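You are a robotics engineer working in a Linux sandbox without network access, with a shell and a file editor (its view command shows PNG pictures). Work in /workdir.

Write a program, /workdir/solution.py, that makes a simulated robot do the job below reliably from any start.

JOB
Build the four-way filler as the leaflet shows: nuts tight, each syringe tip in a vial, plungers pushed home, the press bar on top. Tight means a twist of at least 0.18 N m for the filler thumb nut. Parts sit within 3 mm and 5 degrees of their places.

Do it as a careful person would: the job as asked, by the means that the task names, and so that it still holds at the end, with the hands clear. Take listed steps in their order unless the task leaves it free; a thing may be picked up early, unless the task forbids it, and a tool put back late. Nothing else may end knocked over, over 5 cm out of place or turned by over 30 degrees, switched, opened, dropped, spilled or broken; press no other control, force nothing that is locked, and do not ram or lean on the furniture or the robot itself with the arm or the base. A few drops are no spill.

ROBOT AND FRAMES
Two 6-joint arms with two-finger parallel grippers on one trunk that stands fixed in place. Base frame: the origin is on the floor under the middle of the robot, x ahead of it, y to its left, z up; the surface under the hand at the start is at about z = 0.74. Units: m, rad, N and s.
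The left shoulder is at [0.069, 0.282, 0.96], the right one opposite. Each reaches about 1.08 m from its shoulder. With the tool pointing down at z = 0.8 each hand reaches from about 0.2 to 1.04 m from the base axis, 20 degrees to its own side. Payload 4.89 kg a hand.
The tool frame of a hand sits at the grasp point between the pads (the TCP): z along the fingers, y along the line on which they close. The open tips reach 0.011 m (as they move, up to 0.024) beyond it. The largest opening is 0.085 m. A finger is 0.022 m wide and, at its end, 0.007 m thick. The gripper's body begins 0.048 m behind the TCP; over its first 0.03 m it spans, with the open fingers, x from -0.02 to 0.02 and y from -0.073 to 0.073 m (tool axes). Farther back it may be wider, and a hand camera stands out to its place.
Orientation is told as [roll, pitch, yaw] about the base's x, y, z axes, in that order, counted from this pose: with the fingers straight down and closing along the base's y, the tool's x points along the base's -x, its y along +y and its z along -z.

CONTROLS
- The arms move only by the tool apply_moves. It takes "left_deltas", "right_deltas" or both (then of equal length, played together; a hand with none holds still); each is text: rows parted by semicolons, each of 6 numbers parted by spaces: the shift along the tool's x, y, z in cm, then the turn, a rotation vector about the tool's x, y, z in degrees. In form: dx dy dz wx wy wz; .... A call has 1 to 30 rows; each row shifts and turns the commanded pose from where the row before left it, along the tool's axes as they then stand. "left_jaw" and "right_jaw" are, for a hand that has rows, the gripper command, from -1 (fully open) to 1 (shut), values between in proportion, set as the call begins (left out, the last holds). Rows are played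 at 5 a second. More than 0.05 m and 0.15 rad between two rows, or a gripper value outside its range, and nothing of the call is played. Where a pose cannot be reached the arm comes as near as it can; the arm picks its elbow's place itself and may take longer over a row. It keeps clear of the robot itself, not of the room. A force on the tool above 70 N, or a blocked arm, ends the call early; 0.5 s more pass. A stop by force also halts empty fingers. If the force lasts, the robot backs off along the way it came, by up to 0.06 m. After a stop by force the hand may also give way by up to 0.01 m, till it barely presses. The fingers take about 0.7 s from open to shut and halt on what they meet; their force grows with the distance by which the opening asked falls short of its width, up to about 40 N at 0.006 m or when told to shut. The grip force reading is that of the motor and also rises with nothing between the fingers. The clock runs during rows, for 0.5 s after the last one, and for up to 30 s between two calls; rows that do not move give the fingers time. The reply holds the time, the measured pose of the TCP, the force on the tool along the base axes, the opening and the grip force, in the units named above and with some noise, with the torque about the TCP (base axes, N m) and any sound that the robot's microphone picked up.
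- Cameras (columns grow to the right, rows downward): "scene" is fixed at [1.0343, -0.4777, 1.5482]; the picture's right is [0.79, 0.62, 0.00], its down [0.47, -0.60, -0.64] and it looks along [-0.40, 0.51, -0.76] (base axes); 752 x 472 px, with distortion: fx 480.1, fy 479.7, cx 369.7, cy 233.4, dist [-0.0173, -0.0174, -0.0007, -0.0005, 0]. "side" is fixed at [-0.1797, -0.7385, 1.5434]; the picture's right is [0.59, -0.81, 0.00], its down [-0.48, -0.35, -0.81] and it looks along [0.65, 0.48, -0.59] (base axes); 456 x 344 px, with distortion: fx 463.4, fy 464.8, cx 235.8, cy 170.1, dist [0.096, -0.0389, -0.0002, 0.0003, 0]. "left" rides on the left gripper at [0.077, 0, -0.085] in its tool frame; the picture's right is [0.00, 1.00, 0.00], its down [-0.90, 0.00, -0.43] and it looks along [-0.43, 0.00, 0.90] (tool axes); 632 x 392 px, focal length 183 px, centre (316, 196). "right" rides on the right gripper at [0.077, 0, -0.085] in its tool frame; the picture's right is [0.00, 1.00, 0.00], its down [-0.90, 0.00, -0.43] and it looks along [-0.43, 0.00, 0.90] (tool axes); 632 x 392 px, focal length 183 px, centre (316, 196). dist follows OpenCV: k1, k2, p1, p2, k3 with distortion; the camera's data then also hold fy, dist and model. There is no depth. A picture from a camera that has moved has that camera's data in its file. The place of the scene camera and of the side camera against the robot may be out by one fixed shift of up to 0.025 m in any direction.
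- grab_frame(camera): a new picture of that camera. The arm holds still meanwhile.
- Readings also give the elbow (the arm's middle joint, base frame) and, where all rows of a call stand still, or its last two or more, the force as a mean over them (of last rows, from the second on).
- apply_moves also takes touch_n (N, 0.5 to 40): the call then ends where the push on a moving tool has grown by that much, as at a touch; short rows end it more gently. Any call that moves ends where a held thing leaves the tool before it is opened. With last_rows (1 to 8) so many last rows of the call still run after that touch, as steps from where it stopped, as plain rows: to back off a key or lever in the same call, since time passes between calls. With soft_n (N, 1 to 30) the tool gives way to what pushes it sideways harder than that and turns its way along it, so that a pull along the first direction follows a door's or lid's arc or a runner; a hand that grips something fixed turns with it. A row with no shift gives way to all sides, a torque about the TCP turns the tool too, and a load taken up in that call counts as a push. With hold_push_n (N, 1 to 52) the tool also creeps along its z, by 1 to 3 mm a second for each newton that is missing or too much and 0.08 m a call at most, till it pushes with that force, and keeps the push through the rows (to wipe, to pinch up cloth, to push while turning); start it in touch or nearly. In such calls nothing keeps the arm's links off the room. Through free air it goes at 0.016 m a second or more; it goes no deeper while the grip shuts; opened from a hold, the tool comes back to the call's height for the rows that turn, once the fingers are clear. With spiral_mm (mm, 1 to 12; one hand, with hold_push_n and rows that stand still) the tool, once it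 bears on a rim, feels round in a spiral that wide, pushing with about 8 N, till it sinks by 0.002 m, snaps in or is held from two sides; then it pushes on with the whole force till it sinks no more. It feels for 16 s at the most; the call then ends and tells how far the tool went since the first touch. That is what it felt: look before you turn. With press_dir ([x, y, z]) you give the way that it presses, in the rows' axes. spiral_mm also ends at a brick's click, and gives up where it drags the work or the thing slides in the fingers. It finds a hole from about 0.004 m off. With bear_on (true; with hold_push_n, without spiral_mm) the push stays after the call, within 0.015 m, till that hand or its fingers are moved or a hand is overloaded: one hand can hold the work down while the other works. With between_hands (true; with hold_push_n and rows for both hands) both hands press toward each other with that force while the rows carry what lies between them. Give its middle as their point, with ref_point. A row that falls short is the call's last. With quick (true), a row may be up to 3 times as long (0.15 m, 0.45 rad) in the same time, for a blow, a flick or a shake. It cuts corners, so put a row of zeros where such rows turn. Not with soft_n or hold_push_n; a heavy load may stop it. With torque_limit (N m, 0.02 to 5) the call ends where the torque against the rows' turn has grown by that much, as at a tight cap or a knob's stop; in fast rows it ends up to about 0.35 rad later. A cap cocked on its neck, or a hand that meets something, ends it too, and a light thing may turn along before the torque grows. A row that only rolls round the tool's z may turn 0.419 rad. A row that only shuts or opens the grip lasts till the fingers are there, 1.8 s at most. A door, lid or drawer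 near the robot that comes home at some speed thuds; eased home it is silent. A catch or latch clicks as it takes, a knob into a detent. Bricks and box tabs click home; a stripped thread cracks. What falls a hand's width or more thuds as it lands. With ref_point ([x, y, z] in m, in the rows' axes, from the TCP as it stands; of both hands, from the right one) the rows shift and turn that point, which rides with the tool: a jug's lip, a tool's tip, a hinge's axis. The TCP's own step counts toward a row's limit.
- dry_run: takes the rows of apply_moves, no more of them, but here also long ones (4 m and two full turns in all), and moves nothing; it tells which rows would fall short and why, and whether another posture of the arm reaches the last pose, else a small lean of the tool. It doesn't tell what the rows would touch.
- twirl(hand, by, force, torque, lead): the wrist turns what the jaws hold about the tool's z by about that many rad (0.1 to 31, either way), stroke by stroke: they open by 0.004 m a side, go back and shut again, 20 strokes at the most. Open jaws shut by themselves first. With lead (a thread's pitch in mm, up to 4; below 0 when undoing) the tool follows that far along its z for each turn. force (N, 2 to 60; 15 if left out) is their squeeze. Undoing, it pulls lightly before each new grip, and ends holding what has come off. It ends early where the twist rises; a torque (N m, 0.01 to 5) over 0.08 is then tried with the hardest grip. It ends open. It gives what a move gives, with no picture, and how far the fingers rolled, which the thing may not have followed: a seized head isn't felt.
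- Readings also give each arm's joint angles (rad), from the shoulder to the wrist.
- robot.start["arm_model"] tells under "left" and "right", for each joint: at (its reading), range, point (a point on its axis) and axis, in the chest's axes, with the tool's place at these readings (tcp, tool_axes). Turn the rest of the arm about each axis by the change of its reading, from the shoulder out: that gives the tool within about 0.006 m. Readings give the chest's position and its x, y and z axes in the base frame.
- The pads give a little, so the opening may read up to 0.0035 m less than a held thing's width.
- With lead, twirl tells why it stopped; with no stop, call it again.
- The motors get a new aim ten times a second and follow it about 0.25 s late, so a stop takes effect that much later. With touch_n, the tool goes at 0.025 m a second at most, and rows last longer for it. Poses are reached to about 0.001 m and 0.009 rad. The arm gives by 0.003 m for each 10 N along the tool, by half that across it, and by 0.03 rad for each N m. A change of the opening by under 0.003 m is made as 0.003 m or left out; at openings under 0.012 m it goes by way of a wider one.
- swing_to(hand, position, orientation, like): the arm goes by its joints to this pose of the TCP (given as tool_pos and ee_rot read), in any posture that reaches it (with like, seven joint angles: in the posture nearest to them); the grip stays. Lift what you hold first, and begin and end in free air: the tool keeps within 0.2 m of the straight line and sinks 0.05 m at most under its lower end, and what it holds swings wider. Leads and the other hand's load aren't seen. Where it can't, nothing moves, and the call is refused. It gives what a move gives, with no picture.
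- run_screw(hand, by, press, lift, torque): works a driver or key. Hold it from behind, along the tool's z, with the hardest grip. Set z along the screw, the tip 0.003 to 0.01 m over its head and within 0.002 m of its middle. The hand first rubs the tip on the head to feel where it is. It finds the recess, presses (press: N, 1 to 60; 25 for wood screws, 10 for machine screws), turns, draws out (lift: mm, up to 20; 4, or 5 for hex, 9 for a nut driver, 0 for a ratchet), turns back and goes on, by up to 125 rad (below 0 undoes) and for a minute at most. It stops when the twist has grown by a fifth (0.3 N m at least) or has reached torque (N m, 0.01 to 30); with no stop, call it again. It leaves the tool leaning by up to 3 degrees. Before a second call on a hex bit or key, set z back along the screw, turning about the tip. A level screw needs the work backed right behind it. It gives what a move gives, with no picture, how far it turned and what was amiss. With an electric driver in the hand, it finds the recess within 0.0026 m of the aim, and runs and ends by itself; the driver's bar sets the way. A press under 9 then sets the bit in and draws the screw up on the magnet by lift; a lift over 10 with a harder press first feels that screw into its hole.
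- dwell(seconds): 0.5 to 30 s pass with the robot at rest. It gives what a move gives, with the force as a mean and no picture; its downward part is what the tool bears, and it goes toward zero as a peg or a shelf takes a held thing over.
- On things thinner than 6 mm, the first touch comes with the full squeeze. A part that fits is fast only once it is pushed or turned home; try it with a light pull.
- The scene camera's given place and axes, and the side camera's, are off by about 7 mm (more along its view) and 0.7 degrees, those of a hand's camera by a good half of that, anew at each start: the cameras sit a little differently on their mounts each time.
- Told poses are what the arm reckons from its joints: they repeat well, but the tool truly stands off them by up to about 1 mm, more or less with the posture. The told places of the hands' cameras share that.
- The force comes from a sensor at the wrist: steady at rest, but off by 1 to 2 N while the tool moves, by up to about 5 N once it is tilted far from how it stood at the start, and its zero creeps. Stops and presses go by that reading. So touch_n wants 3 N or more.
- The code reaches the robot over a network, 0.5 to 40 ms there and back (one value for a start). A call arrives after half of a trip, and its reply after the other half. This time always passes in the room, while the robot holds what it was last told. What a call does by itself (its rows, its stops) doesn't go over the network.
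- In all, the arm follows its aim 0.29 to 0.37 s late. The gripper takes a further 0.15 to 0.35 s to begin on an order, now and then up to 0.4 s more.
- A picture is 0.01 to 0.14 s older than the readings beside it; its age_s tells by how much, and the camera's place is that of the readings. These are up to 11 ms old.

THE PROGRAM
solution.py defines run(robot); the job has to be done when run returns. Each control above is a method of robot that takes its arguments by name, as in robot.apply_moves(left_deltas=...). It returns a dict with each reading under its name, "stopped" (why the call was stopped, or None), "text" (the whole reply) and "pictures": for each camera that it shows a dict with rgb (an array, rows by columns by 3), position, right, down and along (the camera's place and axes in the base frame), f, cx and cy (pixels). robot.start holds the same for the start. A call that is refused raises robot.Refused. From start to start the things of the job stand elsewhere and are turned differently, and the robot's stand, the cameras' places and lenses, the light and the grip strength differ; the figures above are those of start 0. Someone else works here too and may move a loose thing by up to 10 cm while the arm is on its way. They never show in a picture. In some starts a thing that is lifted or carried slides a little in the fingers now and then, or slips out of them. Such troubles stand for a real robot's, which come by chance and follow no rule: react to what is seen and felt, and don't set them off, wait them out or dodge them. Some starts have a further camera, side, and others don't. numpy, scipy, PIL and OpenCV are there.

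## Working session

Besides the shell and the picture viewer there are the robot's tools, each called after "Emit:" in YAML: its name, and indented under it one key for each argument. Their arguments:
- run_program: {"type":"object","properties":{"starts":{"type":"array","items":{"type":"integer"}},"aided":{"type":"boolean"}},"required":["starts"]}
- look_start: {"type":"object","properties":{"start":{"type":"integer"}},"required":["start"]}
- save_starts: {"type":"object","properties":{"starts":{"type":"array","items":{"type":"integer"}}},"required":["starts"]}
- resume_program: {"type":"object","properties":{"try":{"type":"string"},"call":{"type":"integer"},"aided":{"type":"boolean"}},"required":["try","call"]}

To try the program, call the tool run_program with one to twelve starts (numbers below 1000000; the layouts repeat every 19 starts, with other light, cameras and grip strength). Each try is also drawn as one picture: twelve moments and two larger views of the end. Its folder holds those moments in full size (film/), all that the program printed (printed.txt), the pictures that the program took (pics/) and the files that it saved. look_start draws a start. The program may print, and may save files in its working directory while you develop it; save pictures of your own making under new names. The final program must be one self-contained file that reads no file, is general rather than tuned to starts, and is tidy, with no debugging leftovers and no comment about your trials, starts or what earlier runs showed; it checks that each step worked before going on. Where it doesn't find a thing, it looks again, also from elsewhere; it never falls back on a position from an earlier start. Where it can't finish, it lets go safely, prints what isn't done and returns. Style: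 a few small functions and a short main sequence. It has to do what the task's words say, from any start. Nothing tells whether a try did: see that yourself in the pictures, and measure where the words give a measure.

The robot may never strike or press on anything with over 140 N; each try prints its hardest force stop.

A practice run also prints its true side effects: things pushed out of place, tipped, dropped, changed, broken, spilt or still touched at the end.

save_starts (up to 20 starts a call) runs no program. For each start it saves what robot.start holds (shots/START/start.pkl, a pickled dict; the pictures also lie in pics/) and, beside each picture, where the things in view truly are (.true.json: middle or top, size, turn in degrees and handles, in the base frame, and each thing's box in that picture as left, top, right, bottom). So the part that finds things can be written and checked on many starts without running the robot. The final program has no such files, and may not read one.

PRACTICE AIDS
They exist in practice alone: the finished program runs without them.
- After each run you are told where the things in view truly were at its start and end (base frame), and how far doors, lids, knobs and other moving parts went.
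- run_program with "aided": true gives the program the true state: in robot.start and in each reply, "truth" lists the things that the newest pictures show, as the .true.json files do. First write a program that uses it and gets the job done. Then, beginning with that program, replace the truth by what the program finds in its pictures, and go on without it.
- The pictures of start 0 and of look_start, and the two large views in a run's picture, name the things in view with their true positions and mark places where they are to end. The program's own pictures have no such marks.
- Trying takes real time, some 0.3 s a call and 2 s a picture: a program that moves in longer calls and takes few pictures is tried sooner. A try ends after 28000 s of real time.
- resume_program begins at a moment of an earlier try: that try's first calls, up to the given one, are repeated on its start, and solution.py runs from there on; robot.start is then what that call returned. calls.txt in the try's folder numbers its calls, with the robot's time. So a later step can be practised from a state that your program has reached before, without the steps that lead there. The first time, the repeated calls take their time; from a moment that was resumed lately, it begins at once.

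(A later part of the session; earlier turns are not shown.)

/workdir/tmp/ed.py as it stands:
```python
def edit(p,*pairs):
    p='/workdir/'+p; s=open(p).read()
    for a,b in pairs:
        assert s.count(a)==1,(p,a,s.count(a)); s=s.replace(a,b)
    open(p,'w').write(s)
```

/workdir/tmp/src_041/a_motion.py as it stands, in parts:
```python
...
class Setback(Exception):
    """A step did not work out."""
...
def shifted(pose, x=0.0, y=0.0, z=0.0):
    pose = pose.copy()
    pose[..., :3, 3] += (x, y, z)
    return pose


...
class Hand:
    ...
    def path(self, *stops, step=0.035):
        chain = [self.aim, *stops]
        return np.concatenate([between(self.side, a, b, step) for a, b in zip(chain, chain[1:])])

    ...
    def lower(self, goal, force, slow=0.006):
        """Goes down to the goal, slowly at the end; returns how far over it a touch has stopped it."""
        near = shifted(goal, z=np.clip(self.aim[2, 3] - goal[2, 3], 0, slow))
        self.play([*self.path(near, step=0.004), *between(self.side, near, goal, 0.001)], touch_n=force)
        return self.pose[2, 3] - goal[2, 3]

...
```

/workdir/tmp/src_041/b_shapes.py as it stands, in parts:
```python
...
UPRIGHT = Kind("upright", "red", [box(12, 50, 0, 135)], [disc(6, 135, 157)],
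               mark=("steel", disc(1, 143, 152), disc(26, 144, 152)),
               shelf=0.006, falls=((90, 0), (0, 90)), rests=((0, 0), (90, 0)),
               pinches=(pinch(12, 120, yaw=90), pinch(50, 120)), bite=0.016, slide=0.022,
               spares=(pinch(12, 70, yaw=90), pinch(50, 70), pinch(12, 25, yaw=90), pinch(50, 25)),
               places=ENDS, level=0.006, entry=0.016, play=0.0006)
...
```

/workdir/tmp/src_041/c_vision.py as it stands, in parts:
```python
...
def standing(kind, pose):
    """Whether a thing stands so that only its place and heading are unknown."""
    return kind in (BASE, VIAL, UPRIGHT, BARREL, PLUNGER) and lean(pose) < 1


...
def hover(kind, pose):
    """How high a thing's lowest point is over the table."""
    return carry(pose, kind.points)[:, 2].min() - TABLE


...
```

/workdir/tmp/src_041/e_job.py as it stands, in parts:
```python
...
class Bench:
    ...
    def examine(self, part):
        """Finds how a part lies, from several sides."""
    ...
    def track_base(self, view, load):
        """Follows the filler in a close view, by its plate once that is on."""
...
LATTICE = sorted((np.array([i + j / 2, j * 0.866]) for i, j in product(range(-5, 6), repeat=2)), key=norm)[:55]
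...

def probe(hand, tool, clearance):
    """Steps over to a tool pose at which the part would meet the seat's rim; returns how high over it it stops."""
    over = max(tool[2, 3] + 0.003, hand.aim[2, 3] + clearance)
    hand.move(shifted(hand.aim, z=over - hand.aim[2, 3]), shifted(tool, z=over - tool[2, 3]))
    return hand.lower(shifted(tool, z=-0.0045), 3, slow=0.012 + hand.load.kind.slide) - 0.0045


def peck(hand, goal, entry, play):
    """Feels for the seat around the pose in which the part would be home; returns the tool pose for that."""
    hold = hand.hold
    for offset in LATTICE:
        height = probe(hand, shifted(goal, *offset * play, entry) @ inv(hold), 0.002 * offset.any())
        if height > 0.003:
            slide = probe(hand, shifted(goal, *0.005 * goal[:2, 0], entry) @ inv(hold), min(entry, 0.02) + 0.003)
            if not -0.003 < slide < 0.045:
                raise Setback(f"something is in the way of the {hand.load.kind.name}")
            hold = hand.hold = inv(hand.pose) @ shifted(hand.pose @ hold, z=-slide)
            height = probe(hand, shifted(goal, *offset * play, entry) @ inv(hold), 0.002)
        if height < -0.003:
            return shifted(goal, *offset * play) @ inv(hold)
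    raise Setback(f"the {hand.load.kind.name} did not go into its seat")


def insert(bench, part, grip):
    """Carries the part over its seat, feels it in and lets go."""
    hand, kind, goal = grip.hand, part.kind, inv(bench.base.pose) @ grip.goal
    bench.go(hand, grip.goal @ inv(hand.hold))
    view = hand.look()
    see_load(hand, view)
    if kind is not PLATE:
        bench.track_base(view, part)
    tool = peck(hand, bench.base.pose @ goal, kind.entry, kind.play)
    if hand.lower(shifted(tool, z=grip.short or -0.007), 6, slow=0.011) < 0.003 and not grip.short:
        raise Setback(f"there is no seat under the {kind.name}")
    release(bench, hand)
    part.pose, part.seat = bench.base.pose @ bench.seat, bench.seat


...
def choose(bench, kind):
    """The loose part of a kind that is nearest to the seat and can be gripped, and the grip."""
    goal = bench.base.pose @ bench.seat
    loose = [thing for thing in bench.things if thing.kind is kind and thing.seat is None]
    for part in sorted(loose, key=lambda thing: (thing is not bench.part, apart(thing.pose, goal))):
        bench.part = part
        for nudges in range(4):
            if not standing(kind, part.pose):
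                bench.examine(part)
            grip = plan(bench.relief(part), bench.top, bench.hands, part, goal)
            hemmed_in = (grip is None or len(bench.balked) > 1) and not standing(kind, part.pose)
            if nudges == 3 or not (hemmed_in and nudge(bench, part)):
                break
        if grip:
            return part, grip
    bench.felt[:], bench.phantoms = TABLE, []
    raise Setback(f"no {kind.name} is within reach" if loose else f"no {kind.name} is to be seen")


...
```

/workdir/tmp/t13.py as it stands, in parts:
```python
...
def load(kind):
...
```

```bash
cd /workdir && cat src/c_vision.py
```

```text
# ------------------------------------------------------------------ seeing

def ramp(value, zero, one):
    return np.clip((value - zero) / (one - zero), 0, 1)


def fill(mask, points, value):
    hull = cv2.convexHull(np.clip(points, -5000, 5000).astype(np.float32))
    cv2.fillConvexPoly(mask, np.round(hull * 8).astype(np.int32), value, shift=3)


CONTRASTS = {"walnut": (1, 0, -1), "red": (1, -1.5, 0.5), "white": (0.3, 0, 0.4), "glass": (1.5, 1, 0.5),
             "milky": (-1.3, 0, 2.3)}
HUES = {"green": [(-1, 2, -1)], "purple": [(1.5, -3.2, 1.5)], "brass": [(0, 2, -2), (-2, 4, -2)]}


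class View:
    """A picture of a hand's camera, with its colours taken relative to those of the table."""

    def __init__(self, picture, hand):
        self.hand, self.mounted = hand, np.eye(4)
        self.mounted[:3] = np.array([picture[key] for key in ("right", "down", "along", "position")]).T
        self.lens = np.array([[picture["f"], 0, picture["cx"]], [0, picture["f"], picture["cy"]], [0, 0, 1]])
        self.clear = np.pad(np.ones(np.subtract(picture["rgb"].shape[:2], 6), np.uint8), 3)
        for solid in gripper(hand.gap)[:-1]:
            fill(self.clear, self.project(carry(hand.pose, solid))[0], 0)
        rgb = picture["rgb"].astype(np.float32) + 4
        red, green, blue = cv2.split(rgb)
        table = (blue > 1.2 * red) & (green > 1.05 * red) & (blue > 60)
        if table.sum() > 3000:
            hand.table_colour = np.median(rgb[table], axis=0)
        self.tone = cv2.GaussianBlur(rgb / hand.table_colour, (0, 0), 0.6)
        self.cover([])

    @property
    def camera(self):
        return self.mounted @ self.hand.eye

    def project(self, points):
        local = carry(inv(self.camera), points)
        local[:, 2] = np.maximum(local[:, 2], 0.01)
        return (local @ self.lens.T)[:, :2] / local[:, 2:], local

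    def mask(self, things):
        """Where things are in the picture."""
        mask = np.zeros_like(self.clear)
        for thing in things:
            for solid in thing.kind.solids + thing.kind.extras:
                pixels, local = self.project(carry(thing.pose, solid))
                if local[:, 2].max() > 0.02:
                    fill(mask, pixels, 1)
        return cv2.dilate(mask, np.ones((7, 7)))

    def cover(self, things, board=None):
        """Leaves these things, which are accounted for, out of further searches, save the one to be searched on."""
        self.known = self.mask(thing for thing in things if thing is not board)
        self.board, self.maps = self.mask(thing for thing in things if thing is board), {}

    def hide(self, things):
        """Keeps the outlines of things in front out of further fits."""
        self.clear &= 1 - self.mask(things)

    def contrast(self, colour):
        """A picture that is brighter on things of this colour than around them."""
        if colour in CONTRASTS:
            return self.tone @ np.float32(CONTRASTS[colour])
        hue = 0.8 * np.tanh(np.log(self.tone) @ np.float32(HUES[colour]).T).mean(-1)
        if colour != "brass":
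            return hue
        light, patch = self.tone[..., 1], np.ones((21, 21))
        bore = 1 - light / cv2.morphologyEx(light, cv2.MORPH_CLOSE, patch)
        return hue - 2 * bore * cv2.erode(cv2.morphologyEx(np.uint8(hue > 0.2), cv2.MORPH_CLOSE, patch), np.ones((7, 7)))

    def likeness(self, colour):
        """How much each pixel looks like the colour, and whether it can tell."""
        if colour not in self.maps:
            red, light, blue = cv2.split(np.log(self.tone))
            warm, lime = red - light, light - blue
            knows = np.float32(self.clear if colour == "steel" else self.clear > self.known)
            if colour == "glass":
                rim = self.contrast("glass")
                rim -= cv2.morphologyEx(rim, cv2.MORPH_OPEN, np.ones((9, 9)))
                like = ramp(cv2.GaussianBlur(rim, (0, 0), 1.2), 0.05, 0.4) * ramp(red - blue, 0.85, 0.55)
                other = (abs(warm - 0.05) > 0.17) | (abs(lime - 0.05) > 0.2) | (light < -0.6)
                knows *= cv2.dilate(np.uint8(other), np.ones((5, 5))) <= self.board
            else:
                white = ramp(light, 0.15, 0.45) * ramp(np.hypot(warm - 0.15, lime - 0.18), 0.3, 0.2)
                wood = ramp(np.minimum(warm, lime), 0.2, 0.33) * ramp(warm, 0.8, 0.65)
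                like = {"white": white, "wood": wood, "walnut": wood * ramp(light, 0.3, 0),
                        "red": ramp(warm, 0.65, 0.85), "green": ramp(warm, -0.05, -0.2) * ramp(lime, 0.15, 0.3),
                        "purple": ramp(warm - lime, 0.1, 0.22) * ramp(lime, 0.1, 0),
                        "brass": np.maximum(ramp(lime - warm, 0.25, 0.45) * ramp(warm, 0.05, 0.15), 0.6 * white),
                        "steel": ramp(np.hypot(warm - 0.22, lime - 0.19), 0.2, 0.12),
                        "black": ramp(light, -0.8, -1.2), "table": ramp(np.hypot(warm, lime), 0.2, 0.1)}[colour]
            self.maps[colour] = np.dstack([like * knows, knows]).astype(np.float32)
        return self.maps[colour]


CELL = 0.002
CORNER = np.array([0.3, -0.8])
GRID = (800, 500)
PLACES = CORNER + CELL * np.dstack(np.meshgrid(np.arange(GRID[1]), np.arange(GRID[0])))
REMOTE = np.hypot(PLACES[..., 0] - 0.06, abs(PLACES[..., 1]) - 0.42)    # distance from the nearer shoulder
IN_REACH = REMOTE < 1.08


def cells(points):
    return (points[..., :2] - CORNER) / CELL


def sweep(views, colour, heights):
    """A map of the table: the share of the views that show the colour at these heights."""
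    shares, pictures = [], [view.likeness(colour) for view in views]
    for z in heights:
        plane = np.array([[CELL, 0, CORNER[0]], [0, CELL, CORNER[1]], [0, 0, z], [0, 0, 1]])
        total = np.zeros((*GRID, 2), np.float32)
        for view, picture in zip(views, pictures):
            warp = view.lens @ (inv(view.camera) @ plane)[:3]
            total += cv2.warpPerspective(picture, warp, GRID[::-1], flags=cv2.INTER_LINEAR | cv2.WARP_INVERSE_MAP)
        shares.append(total[..., 0] / (total[..., 1] + 0.5))
    return np.mean(shares, axis=0)


def footprints(chart, size, count, area):
    """The places in an area, and the headings, at which a patch of this size stands out most in a map."""
    reach = int(np.hypot(*size) / 2 / CELL) + 8
    y, x = np.mgrid[-reach:reach + 1, -reach:reach + 1] * CELL
    yaws = np.arange(0, 180, 180 if size[0] == size[1] else 6)
    scores = []
    for yaw in np.radians(yaws):
        outside = np.maximum(abs(x * np.cos(yaw) + y * np.sin(yaw)) - size[0] / 2,
                             abs(y * np.cos(yaw) - x * np.sin(yaw)) - size[1] / 2)
        patch, ring = outside < 0, (outside > 0.004) & (outside < 0.013)
        scores.append(cv2.filter2D(chart, -1, np.float32(patch / patch.sum() - ring / ring.sum())))
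    best, turn = np.max(scores, axis=0), np.argmax(scores, axis=0)
    rows, columns = np.nonzero((best == cv2.dilate(best, np.ones((9, 9)))) & (best > 0.04) & area)
    peaks = sorted(zip(best[rows, columns], columns, rows), reverse=True)[:count]
    return [(score, PLACES[j, i], yaws[turn[j, i]]) for score, i, j in peaks]


def rim(view, pose, solid):
    """Points along the outline of a convex solid in a view, their outward normals, and the outline's sides."""
    pixels = view.project(carry(pose, solid))[0].astype(np.float32)
    order = cv2.convexHull(pixels, returnPoints=False)[:, 0]
    sides = pixels[np.roll(order, -1)] - pixels[order]
    around = np.r_[0, np.cumsum(norm(sides, axis=1))]
    count = int(np.clip(around[-1] / 2.5, 8, 120))
    place = np.interp((np.arange(count) + 0.5) / count * around[-1], around, np.arange(len(around)))
    side, share = np.minimum(place.astype(int), len(order) - 1), place[:, None] % 1
    outward = unit(sides[:, ::-1] * (1, -1))
    points = solid[order[side]] * (1 - share) + solid[np.roll(order, -1)[side]] * share
    return points, outward[side], (outward, (pixels[order] * outward).sum(1))


def outline(view, kind, pose):
    """Points of a thing on its outline in a view: in its frame, their outward normals, pixels and camera frame."""
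    rims = [rim(view, pose, solid) for solid in kind.solids]
    points, normals = [], []
    for some, outward, own in rims:
        pixels = view.project(carry(pose, some))[0]
        keep = np.ones(len(some), bool)
        for _, _, sides in rims:
            keep &= ((pixels @ sides[0].T - sides[1]).max(1) > 0.5) | (sides is own)
        points.append(some[keep])
        normals.append(outward[keep])
    for hole in kind.holes:
        low, high = np.split(hole, 2)
        if ((inv(pose) @ view.camera)[2, 3] - high[0, 2]) * (1 if high[0, 2] else -1) < 0.025:
            continue
        some, outward, _ = rim(view, pose, high)
        far_end, mouth = view.project(carry(pose, np.array([low.mean(0), high.mean(0)])))[0]
        sheer = outward @ (far_end - mouth) > -1e-6
        points.append(some[sheer])
        normals.append(-outward[sheer])
    points, normals = np.vstack(points), np.vstack(normals)
    pixels, local = view.project(carry(pose, points))
    column, row = np.round(np.clip(pixels, 0, np.array(view.clear.shape[::-1]) - 1)).astype(int).T
    keep = (view.clear[row, column] > 0) & (local[:, 2] > 0.03)
    return points[keep], normals[keep], pixels[keep], local[keep]


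def edges(image, pixels, normals, reach):
    """How far along each normal the picture falls most steeply, and how steeply."""
    steps = np.arange(-reach - 1, reach + 1.1, 0.5)
    samples = np.float32(pixels[:, None] + normals[:, None] * steps[:, None])
    profile = cv2.remap(image, samples[..., 0], samples[..., 1], cv2.INTER_CUBIC, borderMode=cv2.BORDER_REPLICATE)
    fall, steps = profile[:, :-2] - profile[:, 2:], steps[1:-1]
    peak = np.argmax((fall * np.exp(-0.5 * (steps / reach) ** 2))[:, 1:-1], axis=1) + 1
    before, at, after = (fall[np.arange(len(peak)), peak + i] for i in (-1, 0, 1))
    return steps[peak] + np.clip(0.25 * (before - after) / np.minimum(before - 2 * at + after, -1e-6), -1, 1), at


def fit(views, kind, start, spread, axes=None, reach=5, floor=0.0, hands=()):
    """Moves the thing's outline onto the edges in the views, and with it the cameras of the given hands.

    spread tells how far the start may be off along and about the axes (m, rad).
    Returns the pose and the share of the outline that lies on edges.
    """
    images = [view.contrast(kind.colour) for view in views]
    prior = np.r_[spread, 0.4, [0.004, 0.004, 0.004, 0.008, 0.008, 0.008] * len(hands)] ** -2.0
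    first = axes = frame(Thing(kind, start).middle) if axes is None else axes
    inner, pose, swell, support = inv(axes) @ start, start, 0.0, 0.0
    for width in np.maximum(reach * 0.75 ** np.arange(10), 2):
        slopes, misses, strengths = [], [], []
        for view, image in zip(views, images):
            points, normals, pixels, local = outline(view, kind, pose)
            above = carry(pose, points)[:, 2] >= floor
            if above.sum() < 4:
                continue
            points, normals, pixels, local = points[above], normals[above], pixels[above], local[above]
            miss, strength = edges(image, pixels, normals, width)
            push = np.c_[normals, -(normals * local[:, :2]).sum(1) / local[:, 2]] * view.lens[0, 0] / local[:, 2:]
            own = push @ (inv(view.camera) @ axes)[:3, :3]
            eyes = [-np.c_[push, np.cross(local, push)] * (view.hand is hand) for hand in hands]
            slopes.append(np.hstack([own, np.cross(carry(inner, points), own), np.ones((len(own), 1)), *eyes]))
            misses.append(miss - swell)
            strengths.append(strength)
        if not slopes:
            return start, 0.0
        slopes, misses, strengths = np.vstack(slopes), np.concatenate(misses), np.concatenate(strengths)
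        trust = ramp(strengths, 0.03, 0.12)
        state = np.r_[untwist(inv(first) @ axes), swell, np.ravel([untwist(hand.eye) for hand in hands])]
        step = np.zeros(len(state))
        for _ in range(4):
            weighted = slopes.T * trust / (0.3 + ((misses - slopes @ step) / (0.35 * width)) ** 2)
            step = np.linalg.solve(weighted @ slopes + np.diag(prior), weighted @ misses - prior * state)
        axes, swell = axes @ twist(step[:6]), swell + step[6]
        pose = axes @ inner
        for hand, change in zip(hands, step[7:].reshape(-1, 6)):
            hand.eye = hand.eye @ twist(change)
        support = np.mean(trust * (abs(misses - slopes @ step) < 1))
    return pose, support


LEVEL = (0.01, 0.01, 1e-5, 1e-5, 1e-5, 0.1)
FLAT = (0.01, 0.01, 0.01, 1e-5, 1e-5, 0.1)
ANYHOW = (0.01, 0.01, 0.01, 0.2, 0.2, 0.2)
SEATED = (0.001, 0.001, 1e-5, 1e-5, 1e-5, 0.3)
IN_HAND = (0.001, 0.0002, 0.001, 0.002, 0.03, 0.002)


def best_views(views, pose, count=7):
    """The views that show a place from nearest."""
    def distance(view):
        pixels, local = view.project(pose[None, :3, 3])
        column, row = np.clip(pixels[0], 0, np.array(view.clear.shape[::-1]) - 1).astype(int)
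        return norm(local) + 1 - view.clear[row, column]
    return sorted(views, key=distance)[:count]


def find_table(views):
    """Maps of the table's top and of the part of it that is bare."""
    bare = sweep(views, "table", [TABLE])
    top = np.zeros(GRID, np.uint8)
    fill(top, np.argwhere(cv2.erode(np.uint8(bare > 0.5), np.ones((5, 5))))[:, ::-1], 1)
    return top, bare


def find_leaflet(views, top, bare):
    _, middle, yaw = footprints(top * (1 - bare), (0.22, 0.43), 1, top > 0)[0]
    starts = [frame((*middle, TABLE), (yaw + 90) % 180 - 90) @ frame((x, 0, 0)) for x in (-0.11, -0.14, -0.17)]
    for _ in range(2):
        fits = [fit(views, LEAFLET, start, (0.03, 0.02, 1e-5, 1e-5, 1e-5, 0.1), reach=14) for start in starts]
        starts = [max(fits, key=lambda one: one[1])[0]]
    return Thing(LEAFLET, starts[0])


def find_racks(views):
    """A height map of the wooden racks."""
    heights = np.full(GRID, TABLE, np.float32)
    for z in TABLE + np.arange(0.004, 0.033, 0.007):
        heights[cv2.morphologyEx(sweep(views, "wood", [z]), cv2.MORPH_OPEN, np.ones((3, 3))) > 0.7] = z + 0.002
    return heights


def showing(views, colour, pixels):
    """How much the views show a colour at these pixels of each."""
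    total = np.zeros(2)
    for view, some in zip(views, map(np.float32, pixels)):
        if len(some):
            total += cv2.remap(view.likeness(colour), some[:, :1], some[:, 1:], cv2.INTER_LINEAR).mean((0, 1))
    return total[0] / (total[1] + 0.15 * len(views))


def marked(views, kind, pose):
    """How plainly a thing's mark shows; the bar's stripe counts against the pose where it should show and does not."""
    views = [view for view in views if kind is not BAR or (inv(pose) @ view.camera)[2, 3] > 0.05]
    if not (kind.mark and views):
        return 0.0
    colour, *sets = kind.mark
    on, beside = (showing(views, colour, [view.project(carry(pose, points))[0] for view in views]) for points in sets)
    return on - beside - 0.2 * (kind is BAR)


def plainness(views, kind, pose):
    """How plainly a thing's colour fills its outline and its mark shows."""
    rims = [outline(view, kind, pose)[1:3] for view in views]
    inside, outside = (showing(views, kind.colour, [pixels + out * normals for normals, pixels in rims]) for out in (-2, 4))
    return inside - outside + 0.3 * marked(views, kind, pose)


def standing(kind, pose):
    """Whether a thing stands so that only its place and heading are unknown."""
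    return kind in (BASE, VIAL, UPRIGHT, BARREL, PLUNGER) and lean(pose) < 1


def settled(kind, pose):
    """The pose turned about the thing's foot into the nearest way in which it can lie on a level top."""
    ups = [(frame(pitch=pitch, roll=roll) @ frame(yaw=360 * turn / kind.turns))[2, :3]
           for (pitch, roll), turn in product([(0, 0), *kind.falls, *kind.rests], range(kind.turns))]
    turn = np.cross(pose[:3, :3] @ max(ups, key=pose[2, :3].dot), (0, 0, 1))
    return frame(pose[:3, 3]) @ twist([0, 0, 0, *unit(turn) * np.arcsin(norm(turn))]) @ shifted(pose, *-pose[:3, 3])


def hover(kind, pose):
    """How high a thing's lowest point is over the table."""
    return carry(pose, kind.points)[:, 2].min() - TABLE


def seen_as(kind, pose):
    """The shape to look for: a plunger shows its ribs and its black tip only when it lies."""
    return LYING_PLUNGER if kind is PLUNGER and lean(pose) > 45 else kind


def refine(views, kind, start, level=False):
    """Fits a thing that stands in its rack or on the table, or lies anyhow; returns a score and its pose."""
    views, kind = best_views(views, start), seen_as(kind, start)
    if level or standing(kind, start):
        pose, support = fit(views, kind, start, LEVEL, floor=(TABLE + 5 * kind.shelf) * standing(kind, start))
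    else:
        free = fit(views, kind, start, ANYHOW)
        flat = fit(views, kind, settled(kind, free[0]), FLAT)
        doubt = 0.04 if kind is not NUT else 0.15 if hover(kind, flat[0]) < 0.003 else -0.03
        pose, support = flat if flat[1] > free[1] - doubt else free
        if kind in (UPRIGHT, BAR):
            flipped = pose @ frame(2 * kind.solids[0].mean(0), roll=180)
            pose = max(pose, flipped, key=lambda one: marked(views, kind, one))
    odd = ramp(hover(kind, pose), -0.003, -0.015) + 0.2 * ramp(hover(kind, pose) - kind.shelf, 0.002, 0.007)
    return support + plainness(views, kind, pose) - odd, pose


def in_seat(views, kind, pose):
    """Whether close views show a part in this pose on the filler."""
    if kind is BARREL:
        filled = showing(views, "white", [view.project(carry(pose, disc(10, 84, 84)))[0] for view in views])
        return filled + fit(views, FLANGE, pose, SEATED, reach=4)[1] > 0.45
    found, support = fit(views, kind, pose, FLAT, floor=pose[2, 3] + kind.entry * standing(kind, pose))
    upside_down = kind is BAR and marked(views, kind, pose) < 0
    return support > 0.5 and norm(untwist(inv(pose) @ found)[:3]) < 0.004 and not upside_down


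def flange_turn(views, pose):
    """How far the flange of a filled syringe is turned from this pose of its barrel."""
    for view in views:
        view.hide([Thing(THUMB, pose)])
    fits = [fit(views, FLANGE, pose @ frame(yaw=yaw), SEATED, reach=4) for yaw in range(0, 180, 20)]
    return (heading(inv(pose) @ max(fits, key=lambda one: one[1])[0]) + 90) % 180 - 90


def around(thing, margin):
    """The area of the table's map that lies so near a thing."""
    area = np.ones(GRID, np.uint8)
    fill(area, cells(carry(thing.pose, thing.kind.points)), 0)
    return CELL * cv2.distanceTransform(area, cv2.DIST_L2, 3) < margin


def search(views, kind, count, area=IN_REACH, floor=None):
    """Candidates (score, pose) for things of a kind, as they are supplied or else fallen on a floor of this height."""
    found = []
    for (pitch, roll), floor in [((0, 0), kind.shelf)] if floor is None else product([(0, 0), *kind.falls], [floor]):
        shape = seen_as(kind, frame(pitch=pitch, roll=roll))
        rest = resting(shape, pitch, roll)
        size = np.ptp(carry(rest, shape.solids[0]), axis=0)[:2].round(4)
        height = carry(rest, np.vstack(shape.solids))[:, 2].max()
        chart = sweep(views, kind.colour, TABLE + floor + np.linspace(0.4, 1, 4) * height)
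        for _, middle, yaw in footprints(chart, size, count + 3, area):
            turns = (0, 180) if pitch or roll else (0, 45, 90, 135) if kind is BARREL else (0,)
            found += [refine(views, kind, frame((*middle, TABLE + floor), yaw + turn) @ rest) for turn in turns]
    return found


def likeliest(kind, found, count, phantoms):
    """The best of the candidates that are plain enough and overlap neither each other nor a phantom."""
    things, phantoms = [], [thing for thing in phantoms if thing.kind is kind]
    for score, pose in sorted(found, key=lambda one: -one[0]):
        thing = Thing(kind, pose)
        if score > 0.6 and all(norm(thing.middle - other.middle) > 0.017 for other in things + phantoms):
            things.append(thing)
    return things[:count]
```

```bash
cd /workdir && cat src/a_motion.py src/b_shapes.py; cat build.sh; cat tmp/ed.py; ls runs | tail -20
```

```text
"""Builds the four-way filler.

The hand cameras find the parts, a planner picks a hand and a grasp for each,
and every part is felt into its seat and checked before the next one is fetched.
Lengths are in metres, angles in degrees, poses are 4 x 4 matrices in the base frame.
"""
from contextlib import suppress
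from dataclasses import dataclass, field, replace
from functools import lru_cache
from itertools import product

import cv2
import numpy as np
from numpy.linalg import inv, norm
from scipy import ndimage
from scipy.sparse.csgraph import shortest_path
from scipy.spatial.transform import Rotation

TABLE = 0.74
DOWN = np.diag([-1.0, 1.0, -1.0, 1.0])


class Setback(Exception):
    """A step did not work out."""


# ------------------------------------------------------------------ poses

def frame(position=(0, 0, 0), yaw=0, pitch=0, roll=0):
    pose = np.eye(4)
    pose[:3, :3] = Rotation.from_euler("xyz", [roll, pitch, yaw], degrees=True).as_matrix()
    pose[:3, 3] = position
    return pose


def twist(step):
    """The pose made of a shift and a rotation vector (rad)."""
    pose = np.eye(4)
    pose[:3, :3] = cv2.Rodrigues(np.array(step[3:], float))[0]
    pose[:3, 3] = step[:3]
    return pose


def untwist(pose):
    return np.r_[pose[:3, 3], Rotation.from_matrix(pose[:3, :3]).as_rotvec()]


def shifted(pose, x=0.0, y=0.0, z=0.0):
    pose = pose.copy()
    pose[..., :3, 3] += (x, y, z)
    return pose


def carry(pose, points):
    return points @ np.swapaxes(pose[..., :3, :3], -1, -2) + pose[..., None, :3, 3]


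def unit(vectors):
    return vectors / np.maximum(norm(vectors, axis=-1, keepdims=True), 1e-12)


def heading(pose):
    return np.degrees(np.arctan2(pose[1, 0], pose[0, 0]))


def lean(pose):
    return np.degrees(np.arccos(np.clip(pose[2, 2], -1, 1)))


def apart(a, b):
    return norm(a[:2, 3] - b[:2, 3])


def blend(old, new):
    """Halfway to a new estimate of a pose, or all the way where the thing has plainly moved."""
    return new if apart(old, new) > 0.004 else old @ twist(untwist(inv(old) @ new) / 2)


# ------------------------------------------------------------------ arms

def posture(side, tools):
    """For tool poses: the arm's spare reach, the wrist's roll (rad) and points in its links."""
    along = tools[..., :3, 2]
    shoulder = np.array([0.06, 0.42 * side, 0.96])
    wrist = tools[..., :3, 3] - 0.242 * along
    x, y = np.moveaxis((wrist - shoulder)[..., :2], -1, 0)
    swing = np.arctan2(y, x) + side * np.arcsin(0.134 / np.maximum(np.hypot(x, y), 0.135))
    across = np.stack([-np.sin(swing), np.cos(swing), 0 * swing], -1)
    out = unit(np.cross(along, across))
    knuckle = wrist - 0.1 * out
    forearm = knuckle + side * 0.134 * across
    span = norm(forearm - shoulder, axis=-1, keepdims=True)
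    ray = (forearm - shoulder) / span
    rise = np.sqrt(np.maximum(0.409 ** 2 - span ** 2 / 4, 0))
    elbow = (forearm + shoulder) / 2 + rise * np.cross(ray, across)
    camera_side = tools[..., :3, 0]
    roll = np.arctan2((camera_side * np.cross(along, out)).sum(-1), -(camera_side * out).sum(-1))
    links = [wrist, knuckle, (knuckle + forearm) / 2]
    links += [forearm + share * (elbow - forearm) for share in (0, 0.15, 0.3, 0.5)]
    return np.minimum(0.808 - span[..., 0], span[..., 0] - 0.2), roll, np.stack(links, -2)


def overreach(side, tools):
    """How far tool poses lie beyond the arm's reach or the wrist's stop."""
    spare, roll, _ = posture(side, tools)
    return np.maximum(np.maximum(-spare, 0.1 * (abs(roll) - 2.95)), 0)


def between(side, start, goal, step):
    """Tool poses on the straight way to the goal; the wrist stays off its stop."""
    roll = posture(side, start)[1] - posture(side, goal)[1]
    rest = untwist(goal @ twist([0, 0, 0, 0, 0, -roll]) @ inv(start))[3:]
    way = goal[:3, 3] - start[:3, 3]
    count = int(np.ceil(max(norm(way) / step, (abs(roll) + norm(rest)) / (4 * step), 1) - 1e-6))
    shares = np.arange(1, count + 1)[:, None] / count
    poses = np.tile(np.eye(4), (count, 1, 1))
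    poses[:, :3, :3] = (Rotation.from_rotvec(shares * rest).as_matrix() @ start[:3, :3]
                        @ Rotation.from_rotvec(shares * [0, 0, roll]).as_matrix())
    poses[:, :3, 3] = start[:3, 3] + shares * way
    return poses


class Hand:
    """One arm with its gripper and camera."""

    def __init__(self, robot, name):
        self.robot, self.name = robot, name
        self.side = 1 if name == "left" else -1
        self.home = frame((0.4, 0.55 * self.side, 1.08)) @ DOWN
        self.eye = np.eye(4)                # correction of the camera's told place
        self.table_colour = np.float32([100, 120, 145])
        self.opening = 0.085
        self.load = self.hold = None        # the thing in the fingers and its pose in the tool frame
        self.origin = None                  # where that thing was taken from
        self.snapped = False
        self.read(robot.start)

    def read(self, reply):
        roll, pitch, yaw = np.degrees(reply[self.name + "_ee_rot"])
        self.aim = self.pose = frame(reply[self.name + "_tool_pos"], yaw, pitch, roll) @ DOWN
        self.gap = reply[self.name + "_finger_gap"]
        self.stopped = reply["stopped"] or ""
        self.snapped |= "heard: snap" in reply["text"]

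    def call(self, control, **arguments):
        try:
            self.read(control(**arguments))
        except self.robot.Refused as refusal:
            raise Setback(f"the {self.name} arm refused a move: {refusal}") from refusal

    def play(self, poses, **feel):
        """Runs through tool poses; with a way to feel, only up to a touch."""
        for first in range(0, len(poses), 30):
            chain = [self.aim, *poses[first:first + 30]]
            steps = [untwist(inv(a) @ b) for a, b in zip(chain, chain[1:])]
            rows = ";".join(" ".join(f"{v:.4f}" for v in np.r_[100 * s[:3], np.degrees(s[3:])]) for s in steps)
            jaw = float(np.clip(1 - self.opening / 0.0425, -1, 1))
            self.call(self.robot.apply_moves, **{self.name + "_deltas": rows, self.name + "_jaw": jaw}, **feel)
            if self.load and ("left the tool" in self.stopped or self.gap < 0.004):
                part, self.load = self.load, None
                part.pose = self.pose @ self.hold
                raise Setback(f"the {part.kind.name} slipped out of the fingers")
            if self.stopped and not feel:
                raise Setback(f"the {self.name} arm was stopped: {self.stopped}")
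            if self.stopped:
                return
            miss = untwist(inv(chain[-1]) @ self.pose)
            if norm(miss[:3]) < 0.003 and norm(miss[3:]) < 0.03:
                self.aim = chain[-1] @ twist(0.25 * miss)

    def path(self, *stops, step=0.035):
        chain = [self.aim, *stops]
        return np.concatenate([between(self.side, a, b, step) for a, b in zip(chain, chain[1:])])

    def move(self, *stops, step=0.035, **feel):
        self.play(self.path(*stops, step=step), **feel)

    def lower(self, goal, force, slow=0.006):
        """Goes down to the goal, slowly at the end; returns how far over it a touch has stopped it."""
        near = shifted(goal, z=np.clip(self.aim[2, 3] - goal[2, 3], 0, slow))
        self.play([*self.path(near, step=0.004), *between(self.side, near, goal, 0.001)], touch_n=force)
        return self.pose[2, 3] - goal[2, 3]

    def set_jaws(self, opening):
        self.opening = opening
        self.play([self.aim] * 2)

    def look(self):
        return View(self.robot.grab_frame(camera=self.name)["pictures"][self.name], self)
# ------------------------------------------------------------------ shapes

def prism(outline, low, high):
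    """The corners of an upright convex solid, from millimetres."""
    return np.array([(x, y, z) for z in (low, high) for x, y in outline]) / 1000


def box(length, width, low, high, x=0):
    return prism([(x + i * length / 2, j * width / 2) for i, j in ((1, 1), (-1, 1), (-1, -1), (1, -1))], low, high)


def disc(diameter, low, high, x=0):
    angles = np.arange(16) * np.pi / 8
    return prism(np.c_[x + diameter / 2 * np.cos(angles), diameter / 2 * np.sin(angles)], low, high)


def rounded(length, width, low, high):
    angles = (np.arange(16) + 0.5) * np.pi / 8
    ring = np.c_[np.cos(angles), np.sin(angles)]
    return prism(4 * ring + np.sign(ring) * (length / 2 - 4, width / 2 - 4), low, high)


def skin(solid, spacing):
    """Points spread over the surface of a prism."""
    low, high = np.split(solid, 2)
    around = np.r_[0, np.cumsum(norm(np.roll(low, -1, 0) - low, axis=1))]
    stations = np.linspace(0, around[-1], int(around[-1] / spacing) + 4)
    if len(low) < 8:
        stations = np.union1d(stations, around)
    ring = np.stack([np.interp(stations, around, np.r_[axis, axis[0]]) for axis in low.T], 1)
    rise = high[0] - low[0]
    wall = [ring + share * rise for share in np.linspace(0, 1, int(np.ceil(norm(rise) / spacing)) + 1)]
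    face = (ring[::2] + low.mean(0)) / 2
    return np.vstack([*wall, face, face + rise])


def fingertip(gap):
    """How far the fingertips reach beyond the TCP."""
    return np.sqrt(0.0575 ** 2 - (gap / 2 - 0.0057) ** 2) - 0.0334


def gripper(gap):
    """The gripper's solids in the tool frame: those of both fingers, the connector, the palm and the camera."""
    y, z = 500 * gap, 1000 * fingertip(gap)
    finger = [([(y, z), (y + 7.5, z), (y + 7.5, z - 38), (y, z - 38)], 11),
              ([(y + 7, z - 5), (y + 13, z - 6), (y + 14, z - 32), (y + 7, z - 32)], 9),
              ([(y + 7, z - 28), (y + 16, z - 28), (y + 32, z - 48), (y + 32, z - 58), (y + 7, z - 58)], 14),
              ([(y + 1, z - 39), (y + 15, z - 39), (21, -80), (7, -80)], 20),
              ([(y + 18, z - 48), (y + 32, z - 48), (y / 4 + 62, -66), (y / 4 + 62, -93), (30, -90)], 14)]
    solids = [prism(outline, -half, half)[:, [2, 0, 1]] * (1, sign, 1) for outline, half in finger for sign in (1, -1)]
    return solids + [box(28, 40, -120, -82, x=-41), disc(80, -200, -60), box(50, 48, -118, -72, x=77)]


def resting(kind, pitch, roll):
    """The pose of a thing that lies so tilted with its middle over the origin."""
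    pose = frame(pitch=pitch, roll=roll)
    corners = carry(pose, kind.points)
    return shifted(pose, *-carry(pose, kind.solids[0]).mean(0)[:2], -corners[:, 2].min())


def pinch(width, z, x=0, yaw=0, roll=0):
    """A place to hold a thing, from millimetres: the pads close along the y axis of this frame."""
    return frame((x / 1000, 0, z / 1000), yaw, roll=roll), width / 1000


@dataclass(eq=False)
class Kind:
    """A kind of thing. Its frame has the origin under the middle of its foot and x along the filler."""
    name: str
    colour: str
    solids: list                                # its shape, as far as it has that colour
    extras: list = field(default_factory=list)  # the rest of its shape
    holes: list = field(default_factory=list)
    mark: tuple = None                          # what tells its ends apart: a colour, points on it and points beside it
    turns: int = 2                              # headings in which it is the same
    shelf: float = 0.0                          # height over the table at which it stands when supplied
    falls: tuple = ()                           # (pitch, roll) of the other ways in which it can lie
    rests: tuple = ()                           # (pitch, roll) in which it may be set down for a new grip
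    pinches: tuple = ()                         # where to hold it to mount it
    spares: tuple = ()                          # where else to hold it, only to lay it better
    bite: float = 0.008                         # how far the fingertips should go beyond a pinch
    slide: float = 0.005                        # how far it may slide in the fingers, to be left free under it
    places: tuple = (0,)                        # its seats along the base (mm)
    level: float = 0.0                          # height of its foot in the seat
    entry: float = 0.0                          # depth of the seat
    play: float = 0.001                         # how far beside the seat it still finds in

    @property
    def points(self):
        return np.vstack(self.solids + self.extras)


@dataclass(eq=False)
class Thing:
    kind: Kind
    pose: np.ndarray
    seat: np.ndarray = None                     # its pose on the base, once it is in its seat
    done: bool = False

    @property
    def middle(self):
        return carry(self.pose, self.kind.solids[0]).mean(0)


ROW = (-60, -20, 20, 60)
ENDS = (-105, 105)
LEAFLET = Kind("leaflet", "white", [prism([(0, 2), (152, 266), (154, 266), (2, 2)], -214, 214)[:, [0, 2, 1]]])
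BASE = Kind("base", "walnut", [box(260, 96, 0, 22)],
            holes=[disc(19.2, 22, 22, x) for x in ROW] + [box(13, 51, 22, 22, x) for x in ENDS],
            pinches=(pinch(18.5, 19.5, 120.7, 90), pinch(18.5, 19.5, 120.7, -90)), bite=0.003)
VIAL = Kind("vial", "glass", [disc(18, 0, 54), disc(14, 54, 66)],
            mark=("glass", disc(10, 56, 64), disc(60, 56, 64)), turns=24,
            falls=((90, 0),), rests=((0, 0), (90, 0)), pinches=(pinch(18, 38),), spares=(pinch(18, 12),),
            bite=0.016, slide=0.018, places=ROW, level=0.006, entry=0.016, play=0.0008)
UPRIGHT = Kind("upright", "red", [box(12, 50, 0, 135)], [disc(6, 135, 157)],
               mark=("steel", disc(1, 143, 152), disc(26, 144, 152)),
               shelf=0.006, falls=((90, 0), (0, 90)), rests=((0, 0), (90, 0)),
               pinches=(pinch(12, 120, yaw=90), pinch(50, 120)), bite=0.016, slide=0.022,
               spares=(pinch(12, 70, yaw=90), pinch(50, 70), pinch(12, 25, yaw=90), pinch(50, 25)),
               places=ENDS, level=0.006, entry=0.016, play=0.0006)
PLATE = Kind("plate", "white", [box(244, 44, 0, 8)], holes=[disc(18.5, 0, 8, x) for x in ROW],
             shelf=0.016, rests=((0, 0),), pinches=(pinch(44, 4), pinch(44, 4, 20)),
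             level=0.141, entry=0.022, play=0.0008)
NUT = Kind("nut", "brass", [disc(26, 7, 16), disc(13, 0, 7)], holes=[disc(6, 16, 16), disc(6, 0, 0)], turns=24,
           falls=((47, 0), (90, 0), (180, 0)), rests=((0, 0), (90, 0), (180, 0)), pinches=(pinch(26, 11.5),),
           places=ENDS, level=0.155, entry=0.008, play=0.0013)
BARREL = Kind("barrel", "white", [disc(17.4, 10, 84), rounded(21, 29, 84, 86), disc(4, 0, 10)],
              shelf=0.006, falls=((88, 0), (0, 85)), rests=((88, 0), (0, 85)),
              spares=tuple(pinch(17.4, z, yaw=yaw) for z in (55, 22) for yaw in range(0, 180, 30)),
              pinches=(pinch(29, 85), pinch(21, 85, yaw=90)), places=ROW, level=0.065, entry=0.074, play=0.0008)
PLUNGER = Kind("plunger", "purple", [disc(11, 0, 87), disc(18, 87, 89.5)],
               mark=("black", disc(8, 2, 4), disc(40, 2, 4)), turns=24,
               shelf=0.006, falls=((88, 0),), rests=((88, 0),), pinches=(pinch(18, 88),), bite=0.016,
               spares=(pinch(12, 55), pinch(12, 20)),
               places=ROW, level=0.0755, entry=0.0755, play=0.0012)
BAR = Kind("bar", "green", [box(156, 30, 0, 18)], mark=("white", box(30, 1, 18, 18), box(30, 20, 18, 18)),
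           shelf=0.008, falls=((0, 90), (0, 180)), rests=((0, 0), (0, 90), (0, 180), (90, 0)),
           pinches=(pinch(30, 9), pinch(30, 9, 35), pinch(18, 9, 35, roll=90), pinch(18, 9, 35, roll=-90)),
           level=0.16, entry=0.005, play=0.0007)
LYING_PLUNGER = replace(PLUNGER, solids=[disc(13, 8.5, 87), disc(18, 87, 89.5)], extras=[disc(15, 0, 8.5)])
FLANGE = Kind("flange", "milky", [rounded(21, 29, 86, 86)])
THUMB = Kind("thumb rest", "purple", [disc(10, 86, 98), disc(18, 98, 100)])
PARTS = (VIAL, UPRIGHT, PLATE, NUT, BARREL, PLUNGER, BAR)
#!/bin/bash
# build.sh [debug]
cd /workdir
python3 - "$@" <<'P'
import glob,sys
s='\n\n'.join(open(f).read() for f in sorted(glob.glob('src/*.py')))
if len(sys.argv)>1: s+=open('tmp/debug.py').read()
compile(s,'solution.py','exec'); open('solution.py','w').write(s); print(len(s.split('\n')),'lines')
P
def edit(p,*pairs):
    p='/workdir/'+p; s=open(p).read()
    for a,b in pairs:
        assert s.count(a)==1,(p,a,s.count(a)); s=s.replace(a,b)
    open(p,'w').write(s)
037_start64
037_start65
037_start66
038_start67
038_start68
038_start69
038_start70
038_start71
038_start72
038_start73
038_start74
038_start75
039_start73
040_start73
041_start58
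041_start62
041_start63
041_start67
041_start71
041_start73
```

```bash
cd /workdir && python3 - <<'P'
import sys; sys.path.insert(0,'tmp')
from ed import edit
edit('src/e_job.py',
('''def probe(hand, tool, clearance):
''','''def probe(hand, tool, clearance, reach=0.0045):
'''),
('''    return hand.lower(shifted(tool, z=-0.0045), 3, slow=0.012 + hand.load.kind.slide) - 0.0045

''','''    return hand.lower(shifted(tool, z=-reach), 3, slow=reach + 0.0075 + hand.load.kind.slide) - reach


def gauge(hand, goal, entry, reach=0.0045):
    """Touches the part down beside its seat, to learn how far its foot is under the fingers."""
    beside = shifted(goal, *0.005 * goal[:2, 0], entry)
    slide = probe(hand, beside @ inv(hand.hold), min(entry, 0.02) + 0.003, reach)
    if not 0.0015 - reach < slide < 0.045:
        raise Setback(f"the {hand.load.kind.name} did not meet the rim of its seat")
    hand.hold = inv(hand.pose) @ shifted(hand.pose @ hand.hold, z=-slide)

'''),
('''    hold = hand.hold
    for offset in LATTICE:
        height = probe(hand, shifted(goal, *offset * play, entry) @ inv(hold), 0.002 * offset.any())
        if height > 0.003:
            slide = probe(hand, shifted(goal, *0.005 * goal[:2, 0], entry) @ inv(hold), min(entry, 0.02) + 0.003)
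            if not -0.003 < slide < 0.045:
                raise Setback(f"something is in the way of the {hand.load.kind.name}")
            hold = hand.hold = inv(hand.pose) @ shifted(hand.pose @ hold, z=-slide)
            height = probe(hand, shifted(goal, *offset * play, entry) @ inv(hold), 0.002)
        if height < -0.003:
            return shifted(goal, *offset * play) @ inv(hold)
''','''    for offset in LATTICE:
        mouth = shifted(goal, *offset * play, entry)
        height = probe(hand, mouth @ inv(hand.hold), 0.002 * offset.any())
        if height > 0.003:
            gauge(hand, goal, entry)
            height = probe(hand, mouth @ inv(hand.hold), 0.002)
        if height < -0.003:
            return shifted(mouth, z=-entry) @ inv(hand.hold)
'''),
('''        bench.track_base(view, part)
    tool = peck(''','''        bench.track_base(view, part)
    if kind is UPRIGHT:
        gauge(hand, bench.base.pose @ goal, kind.entry, 0.012)
    tool = peck('''),
('''            if not standing(kind, part.pose):
                bench.examine(part)
''','''            if not standing(kind, part.pose) or hover(kind, part.pose) < kind.shelf - 0.001:
                bench.examine(part)
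'''))
P
cat tmp/debug.py; cat tmp/bd.sh; cat tmp/drop.py
```

```text
# ---- development logging
import pickle as _pk, sys as _sys, traceback as _tb, time as _tm
np.set_printoptions(suppress=True, linewidth=200, precision=1)
_D = dict(truth=[], n=0, views=[], fits=[], t=0, calls=0, depth=0)
_logf = open('log.txt', 'w')
def _log(*a): print(f"{_D['calls']:4d} {_D['t']:5.0f}", *a, file=_logf, flush=True)
def _mm(v): return np.array2string(np.asarray(v) * 1000, precision=1, suppress_small=True)
_print = print
def print(*a, **k):
    if 'file' not in k: _log('PRINT', *a)
    _print(*a, **k)
def _true(kind, pose, truth=None):
    pts = kind.points; c = carry(pose, ((pts.min(0) + pts.max(0)) / 2)[None])[0]
    T = [t for t in (truth or _D['truth'] or []) if t['name'].split()[-1] == kind.name]
    if not T: return ''
    t = min(T, key=lambda t: norm(c - t['centre']))
    return f"err{_mm(c - t['centre'])} tilt {lean(pose):.1f}/{t['tilt']}" + (f" yaw {(heading(pose) - t['yaw'] + 90) % 180 - 90:.1f}" if kind.turns == 2 else '')
class _Robot:
    def __init__(s, r): s.r = r; s.start = r.start; s.Refused = r.Refused
    def __getattr__(s, n):
        def f(**k):
            _D['calls'] += 1
            o = getattr(s.r, n)(**k); _D['t'] = o.get('t', _D['t']); _D['last'] = o
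            if 'truth' in o and n == 'grab_frame': _D['truth'] = o['truth']
            if _D['calls'] > 3000: raise RuntimeError('too many calls')
            heard = [l for l in o['text'].split('\n') if 'heard' in l]
            if heard or n == 'twirl' or (o.get('stopped') and ('touch_n' not in k or 'left the' in o['stopped'])):
                _log('  *', n, (o.get('stopped') or '')[:110], *([_mm(o[h+'_tool_pos']) for h in ('left', 'right') if h+'_deltas' in k]), *heard, *[l[:150] for l in o['text'].split('\n') if n == 'twirl' and 'roll' in l])
            return o
        return f
_look = Hand.look
def _l(s):
    v = _look(s); v.no = len(_D['views'])
    _D['views'].append(dict(hand=s.name, pose=s.pose, gap=s.gap, eye=s.eye, truth=_D['truth'], call=_D['calls'], colour=s.table_colour)); return v
Hand.look = _l
_fit = fit
def fit(views, kind, start, spread, axes=None, reach=5, floor=0.0, hands=()):
    pose, sup = _fit(views, kind, start, spread, axes, reach, floor, hands)
    who = _sys._getframe(1).f_code.co_name; who = _sys._getframe(2).f_code.co_name if who == 'refine' else who
    if who not in ('search', '<listcomp>', 'flange_turn'):
        _D['fits'].append(dict(who=who, views=[v.no for v in views], kind=kind.name, start=start, spread=spread, axes=axes, reach=reach, floor=floor, pose=pose))
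        mv = Thing(kind, pose).middle - Thing(kind, start).middle
        _log(f'  fit {who} {kind.name} v{views[-1].no} sup {sup:.2f} pl {0 if kind is FLANGE else plainness(views, kind, pose):.2f} moved{_mm(mv)}', _true(kind, pose), *[_mm(untwist(h.eye)) for h in hands])
    return pose, sup
def _wrap(name, after=None, before=None, owner=None):
    g = owner.__dict__[name] if owner else globals()[name]
    def f(*a, **k):
        if before: _log(name, before(*a, **k))
        r = g(*a, **k)
        if after: _log(name, after(r, *a, **k))
        return r
    setattr(owner, name, f) if owner else globals().__setitem__(name, f)
_wrap('mount', before=lambda b, k, p: f'======== {k.name} {p[0,3]*1000:.0f}')
_gs = lambda g, *a: g and f'{g.hand.name} w{g.width*1000:.0f} tilt {180-lean(g.start@g.tool):.0f}/{180-lean(g.goal@g.tool):.0f} seated {g.seated} short {g.short*1000:.0f} from{_mm(g.start[:3,3])} lean {lean(g.start):.0f} to{_mm(g.goal[:3,3])}'
_wrap('plan', _gs); _wrap('plan_drag', _gs)
_wrap('pick', lambda r, b, p, g, **k: f'gap {g.hand.gap*1000:.1f} off{_mm(untwist(g.hand.hold @ g.tool)[:3])}')
_lower = Hand.lower
def _lo(s, goal, force, slow=0.006):
    r = _lower(s, goal, force, slow); _D.setdefault('low', []).append(f"{r*1000:.1f}{'!' if s.stopped else ''}"); return r
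Hand.lower = _lo
def _lows(): return ' '.join(_D.pop('low', []))
_peck = peck
def peck(hand, goal, entry, play):
    tool = goal @ inv(hand.hold)
    _lows(); rec = dict(who='peck', kind=hand.load.kind.name, views=[len(_D['views']) - 1], tool=tool, hold=hand.hold, found=None); _D['fits'].append(rec)
    try: r = _peck(hand, goal, entry, play)
    finally: l = _lows().split(); _log('  peck', len(l), *l[:3], '..', *l[3:][-3:])
    rec['found'] = hand.pose; rec['n'] = len(l)
    _log('  in at', _mm(r[:3, 3] - tool[:3, 3])); return r
_wrap('release', before=lambda b, h, *a: f"{_lows()} F{_D['last'].get(h.name+'_ft_force')} M{_D['last'].get(h.name+'_moment')}")
_wrap('plan_nudge', lambda r, *a: r and f'{r[0].name} at{_mm(r[1][:3,3])} tilt {180-lean(r[1]):.0f} way{_mm(r[2])}')
_wrap('press', lambda r, *a: _lows()); _wrap('in_seat', lambda r, *a: r)
_wrap('flange_turn', lambda r, v, p: f'{r:.1f} true ' + _true(BARREL, p))
_lik = likeliest
def likeliest(kind, found, count, ph):
    r = _lik(kind, found, count, ph); more = _lik(kind, found, count + 1, ph)
    sc = lambda t: max(s for s, p in found if p is t.pose)
    _sys._getframe(1).f_code.co_name == 'find' and _D.get('lf') == (kind, len(found)) or _log('  found', kind.name, *[f'{sc(t):.2f}{_mm(t.middle).replace(" ",",").replace(",,",",")}L{lean(t.pose):.0f}' for t in more], _true(kind, r[0].pose) if count == 1 and r else ''); _D['lf'] = (kind, len(found)); return r
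_plan = plan
def plan(relief, top, hands, part, seat):
    b = _sys._getframe(1).f_locals['bench']; g = _plan(relief, top, hands, part, seat)
    _D['fits'].append(dict(who='plan', kind=part.kind.name, views=[len(_D['views']) - 1], part=b.things.index(part), seat=seat, ok=bool(g), things=[(t.kind.name, t.pose, t.seat) for t in b.things], maps=__import__('zlib').compress(_pk.dumps((b.racks, b.felt, b.top)))))
    return g
_run = run
def run(robot):
    t0 = _tm.time()
    try: _run(_Robot(robot))
    except Exception: _log(_tb.format_exc()); _print(_tb.format_exc()[-600:])
    _log('END', f'{_tm.time()-t0:.0f}s real')
    _pk.dump((_D['views'], _D['fits']), open('dbg.pkl', 'wb'))
#!/bin/bash
# bd.sh seed kinds : debug build with the drop harness
cd /workdir; ./build.sh debug; echo "_SEED = $1; _KINDS = '$2'.split()" >> solution.py; cat tmp/drop.py >> solution.py; python3 -c "compile(open('solution.py').read(),'s','exec')"


# ---- practice harness: lets one part of each kind fall on the way to its seat
_insert = insert
_H = dict(rng=None, dropped=set(), fails=0, tries={})
def insert(bench, part, grip):
    hand, kind = grip.hand, part.kind
    if _H['rng'] is None: _H['rng'] = np.random.default_rng(int(abs(bench.base.pose[:2, 3].sum()) * 1e7) + _SEED)
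    rng = _H['rng']; left = sum(k is kind for k, _ in bench.vacant())
    if kind.name in _KINDS and kind not in _H['dropped'] and rng.random() < 1 / max(left, 1):
        _H['dropped'].add(kind)
        way = hand.path(*bench.relief().route(hand, grip.goal @ inv(hand.hold)))
        n = int(rng.integers(2, max(len(way) - 3, 3)))
        hand.play(way[:n]); hand.load = None; hand.opening = hand.gap + 0.012; hand.play(way[n:n + 2])
        part.pose = hand.pose @ hand.hold; hand.set_jaws(0)
        _log('DROP', kind.name, n, len(way), _mm(part.middle))
        raise Setback(f'the {kind.name} was dropped by the harness')
    return _insert(bench, part, grip)
_mount2 = mount
def mount(bench, kind, seat):
    key = (kind.name, seat[0, 3]); _H['tries'][key] = _H['tries'].get(key, 0) + 1
    if _H['tries'][key] > 5:
        _log('PRINT GAVE UP', key); _print('GAVE UP', key)
        if kind in (UPRIGHT, PLATE, BAR): raise RuntimeError('gave up')
        t = Thing(kind, bench.base.pose @ seat, seat, True); bench.things.append(t); bench.part = None
        if kind is BARREL: PLUNGER.places = PLUNGER.places[:0]; BAR.places = ()
        raise Setback('skipping')
    _mount2(bench, kind, seat)
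```

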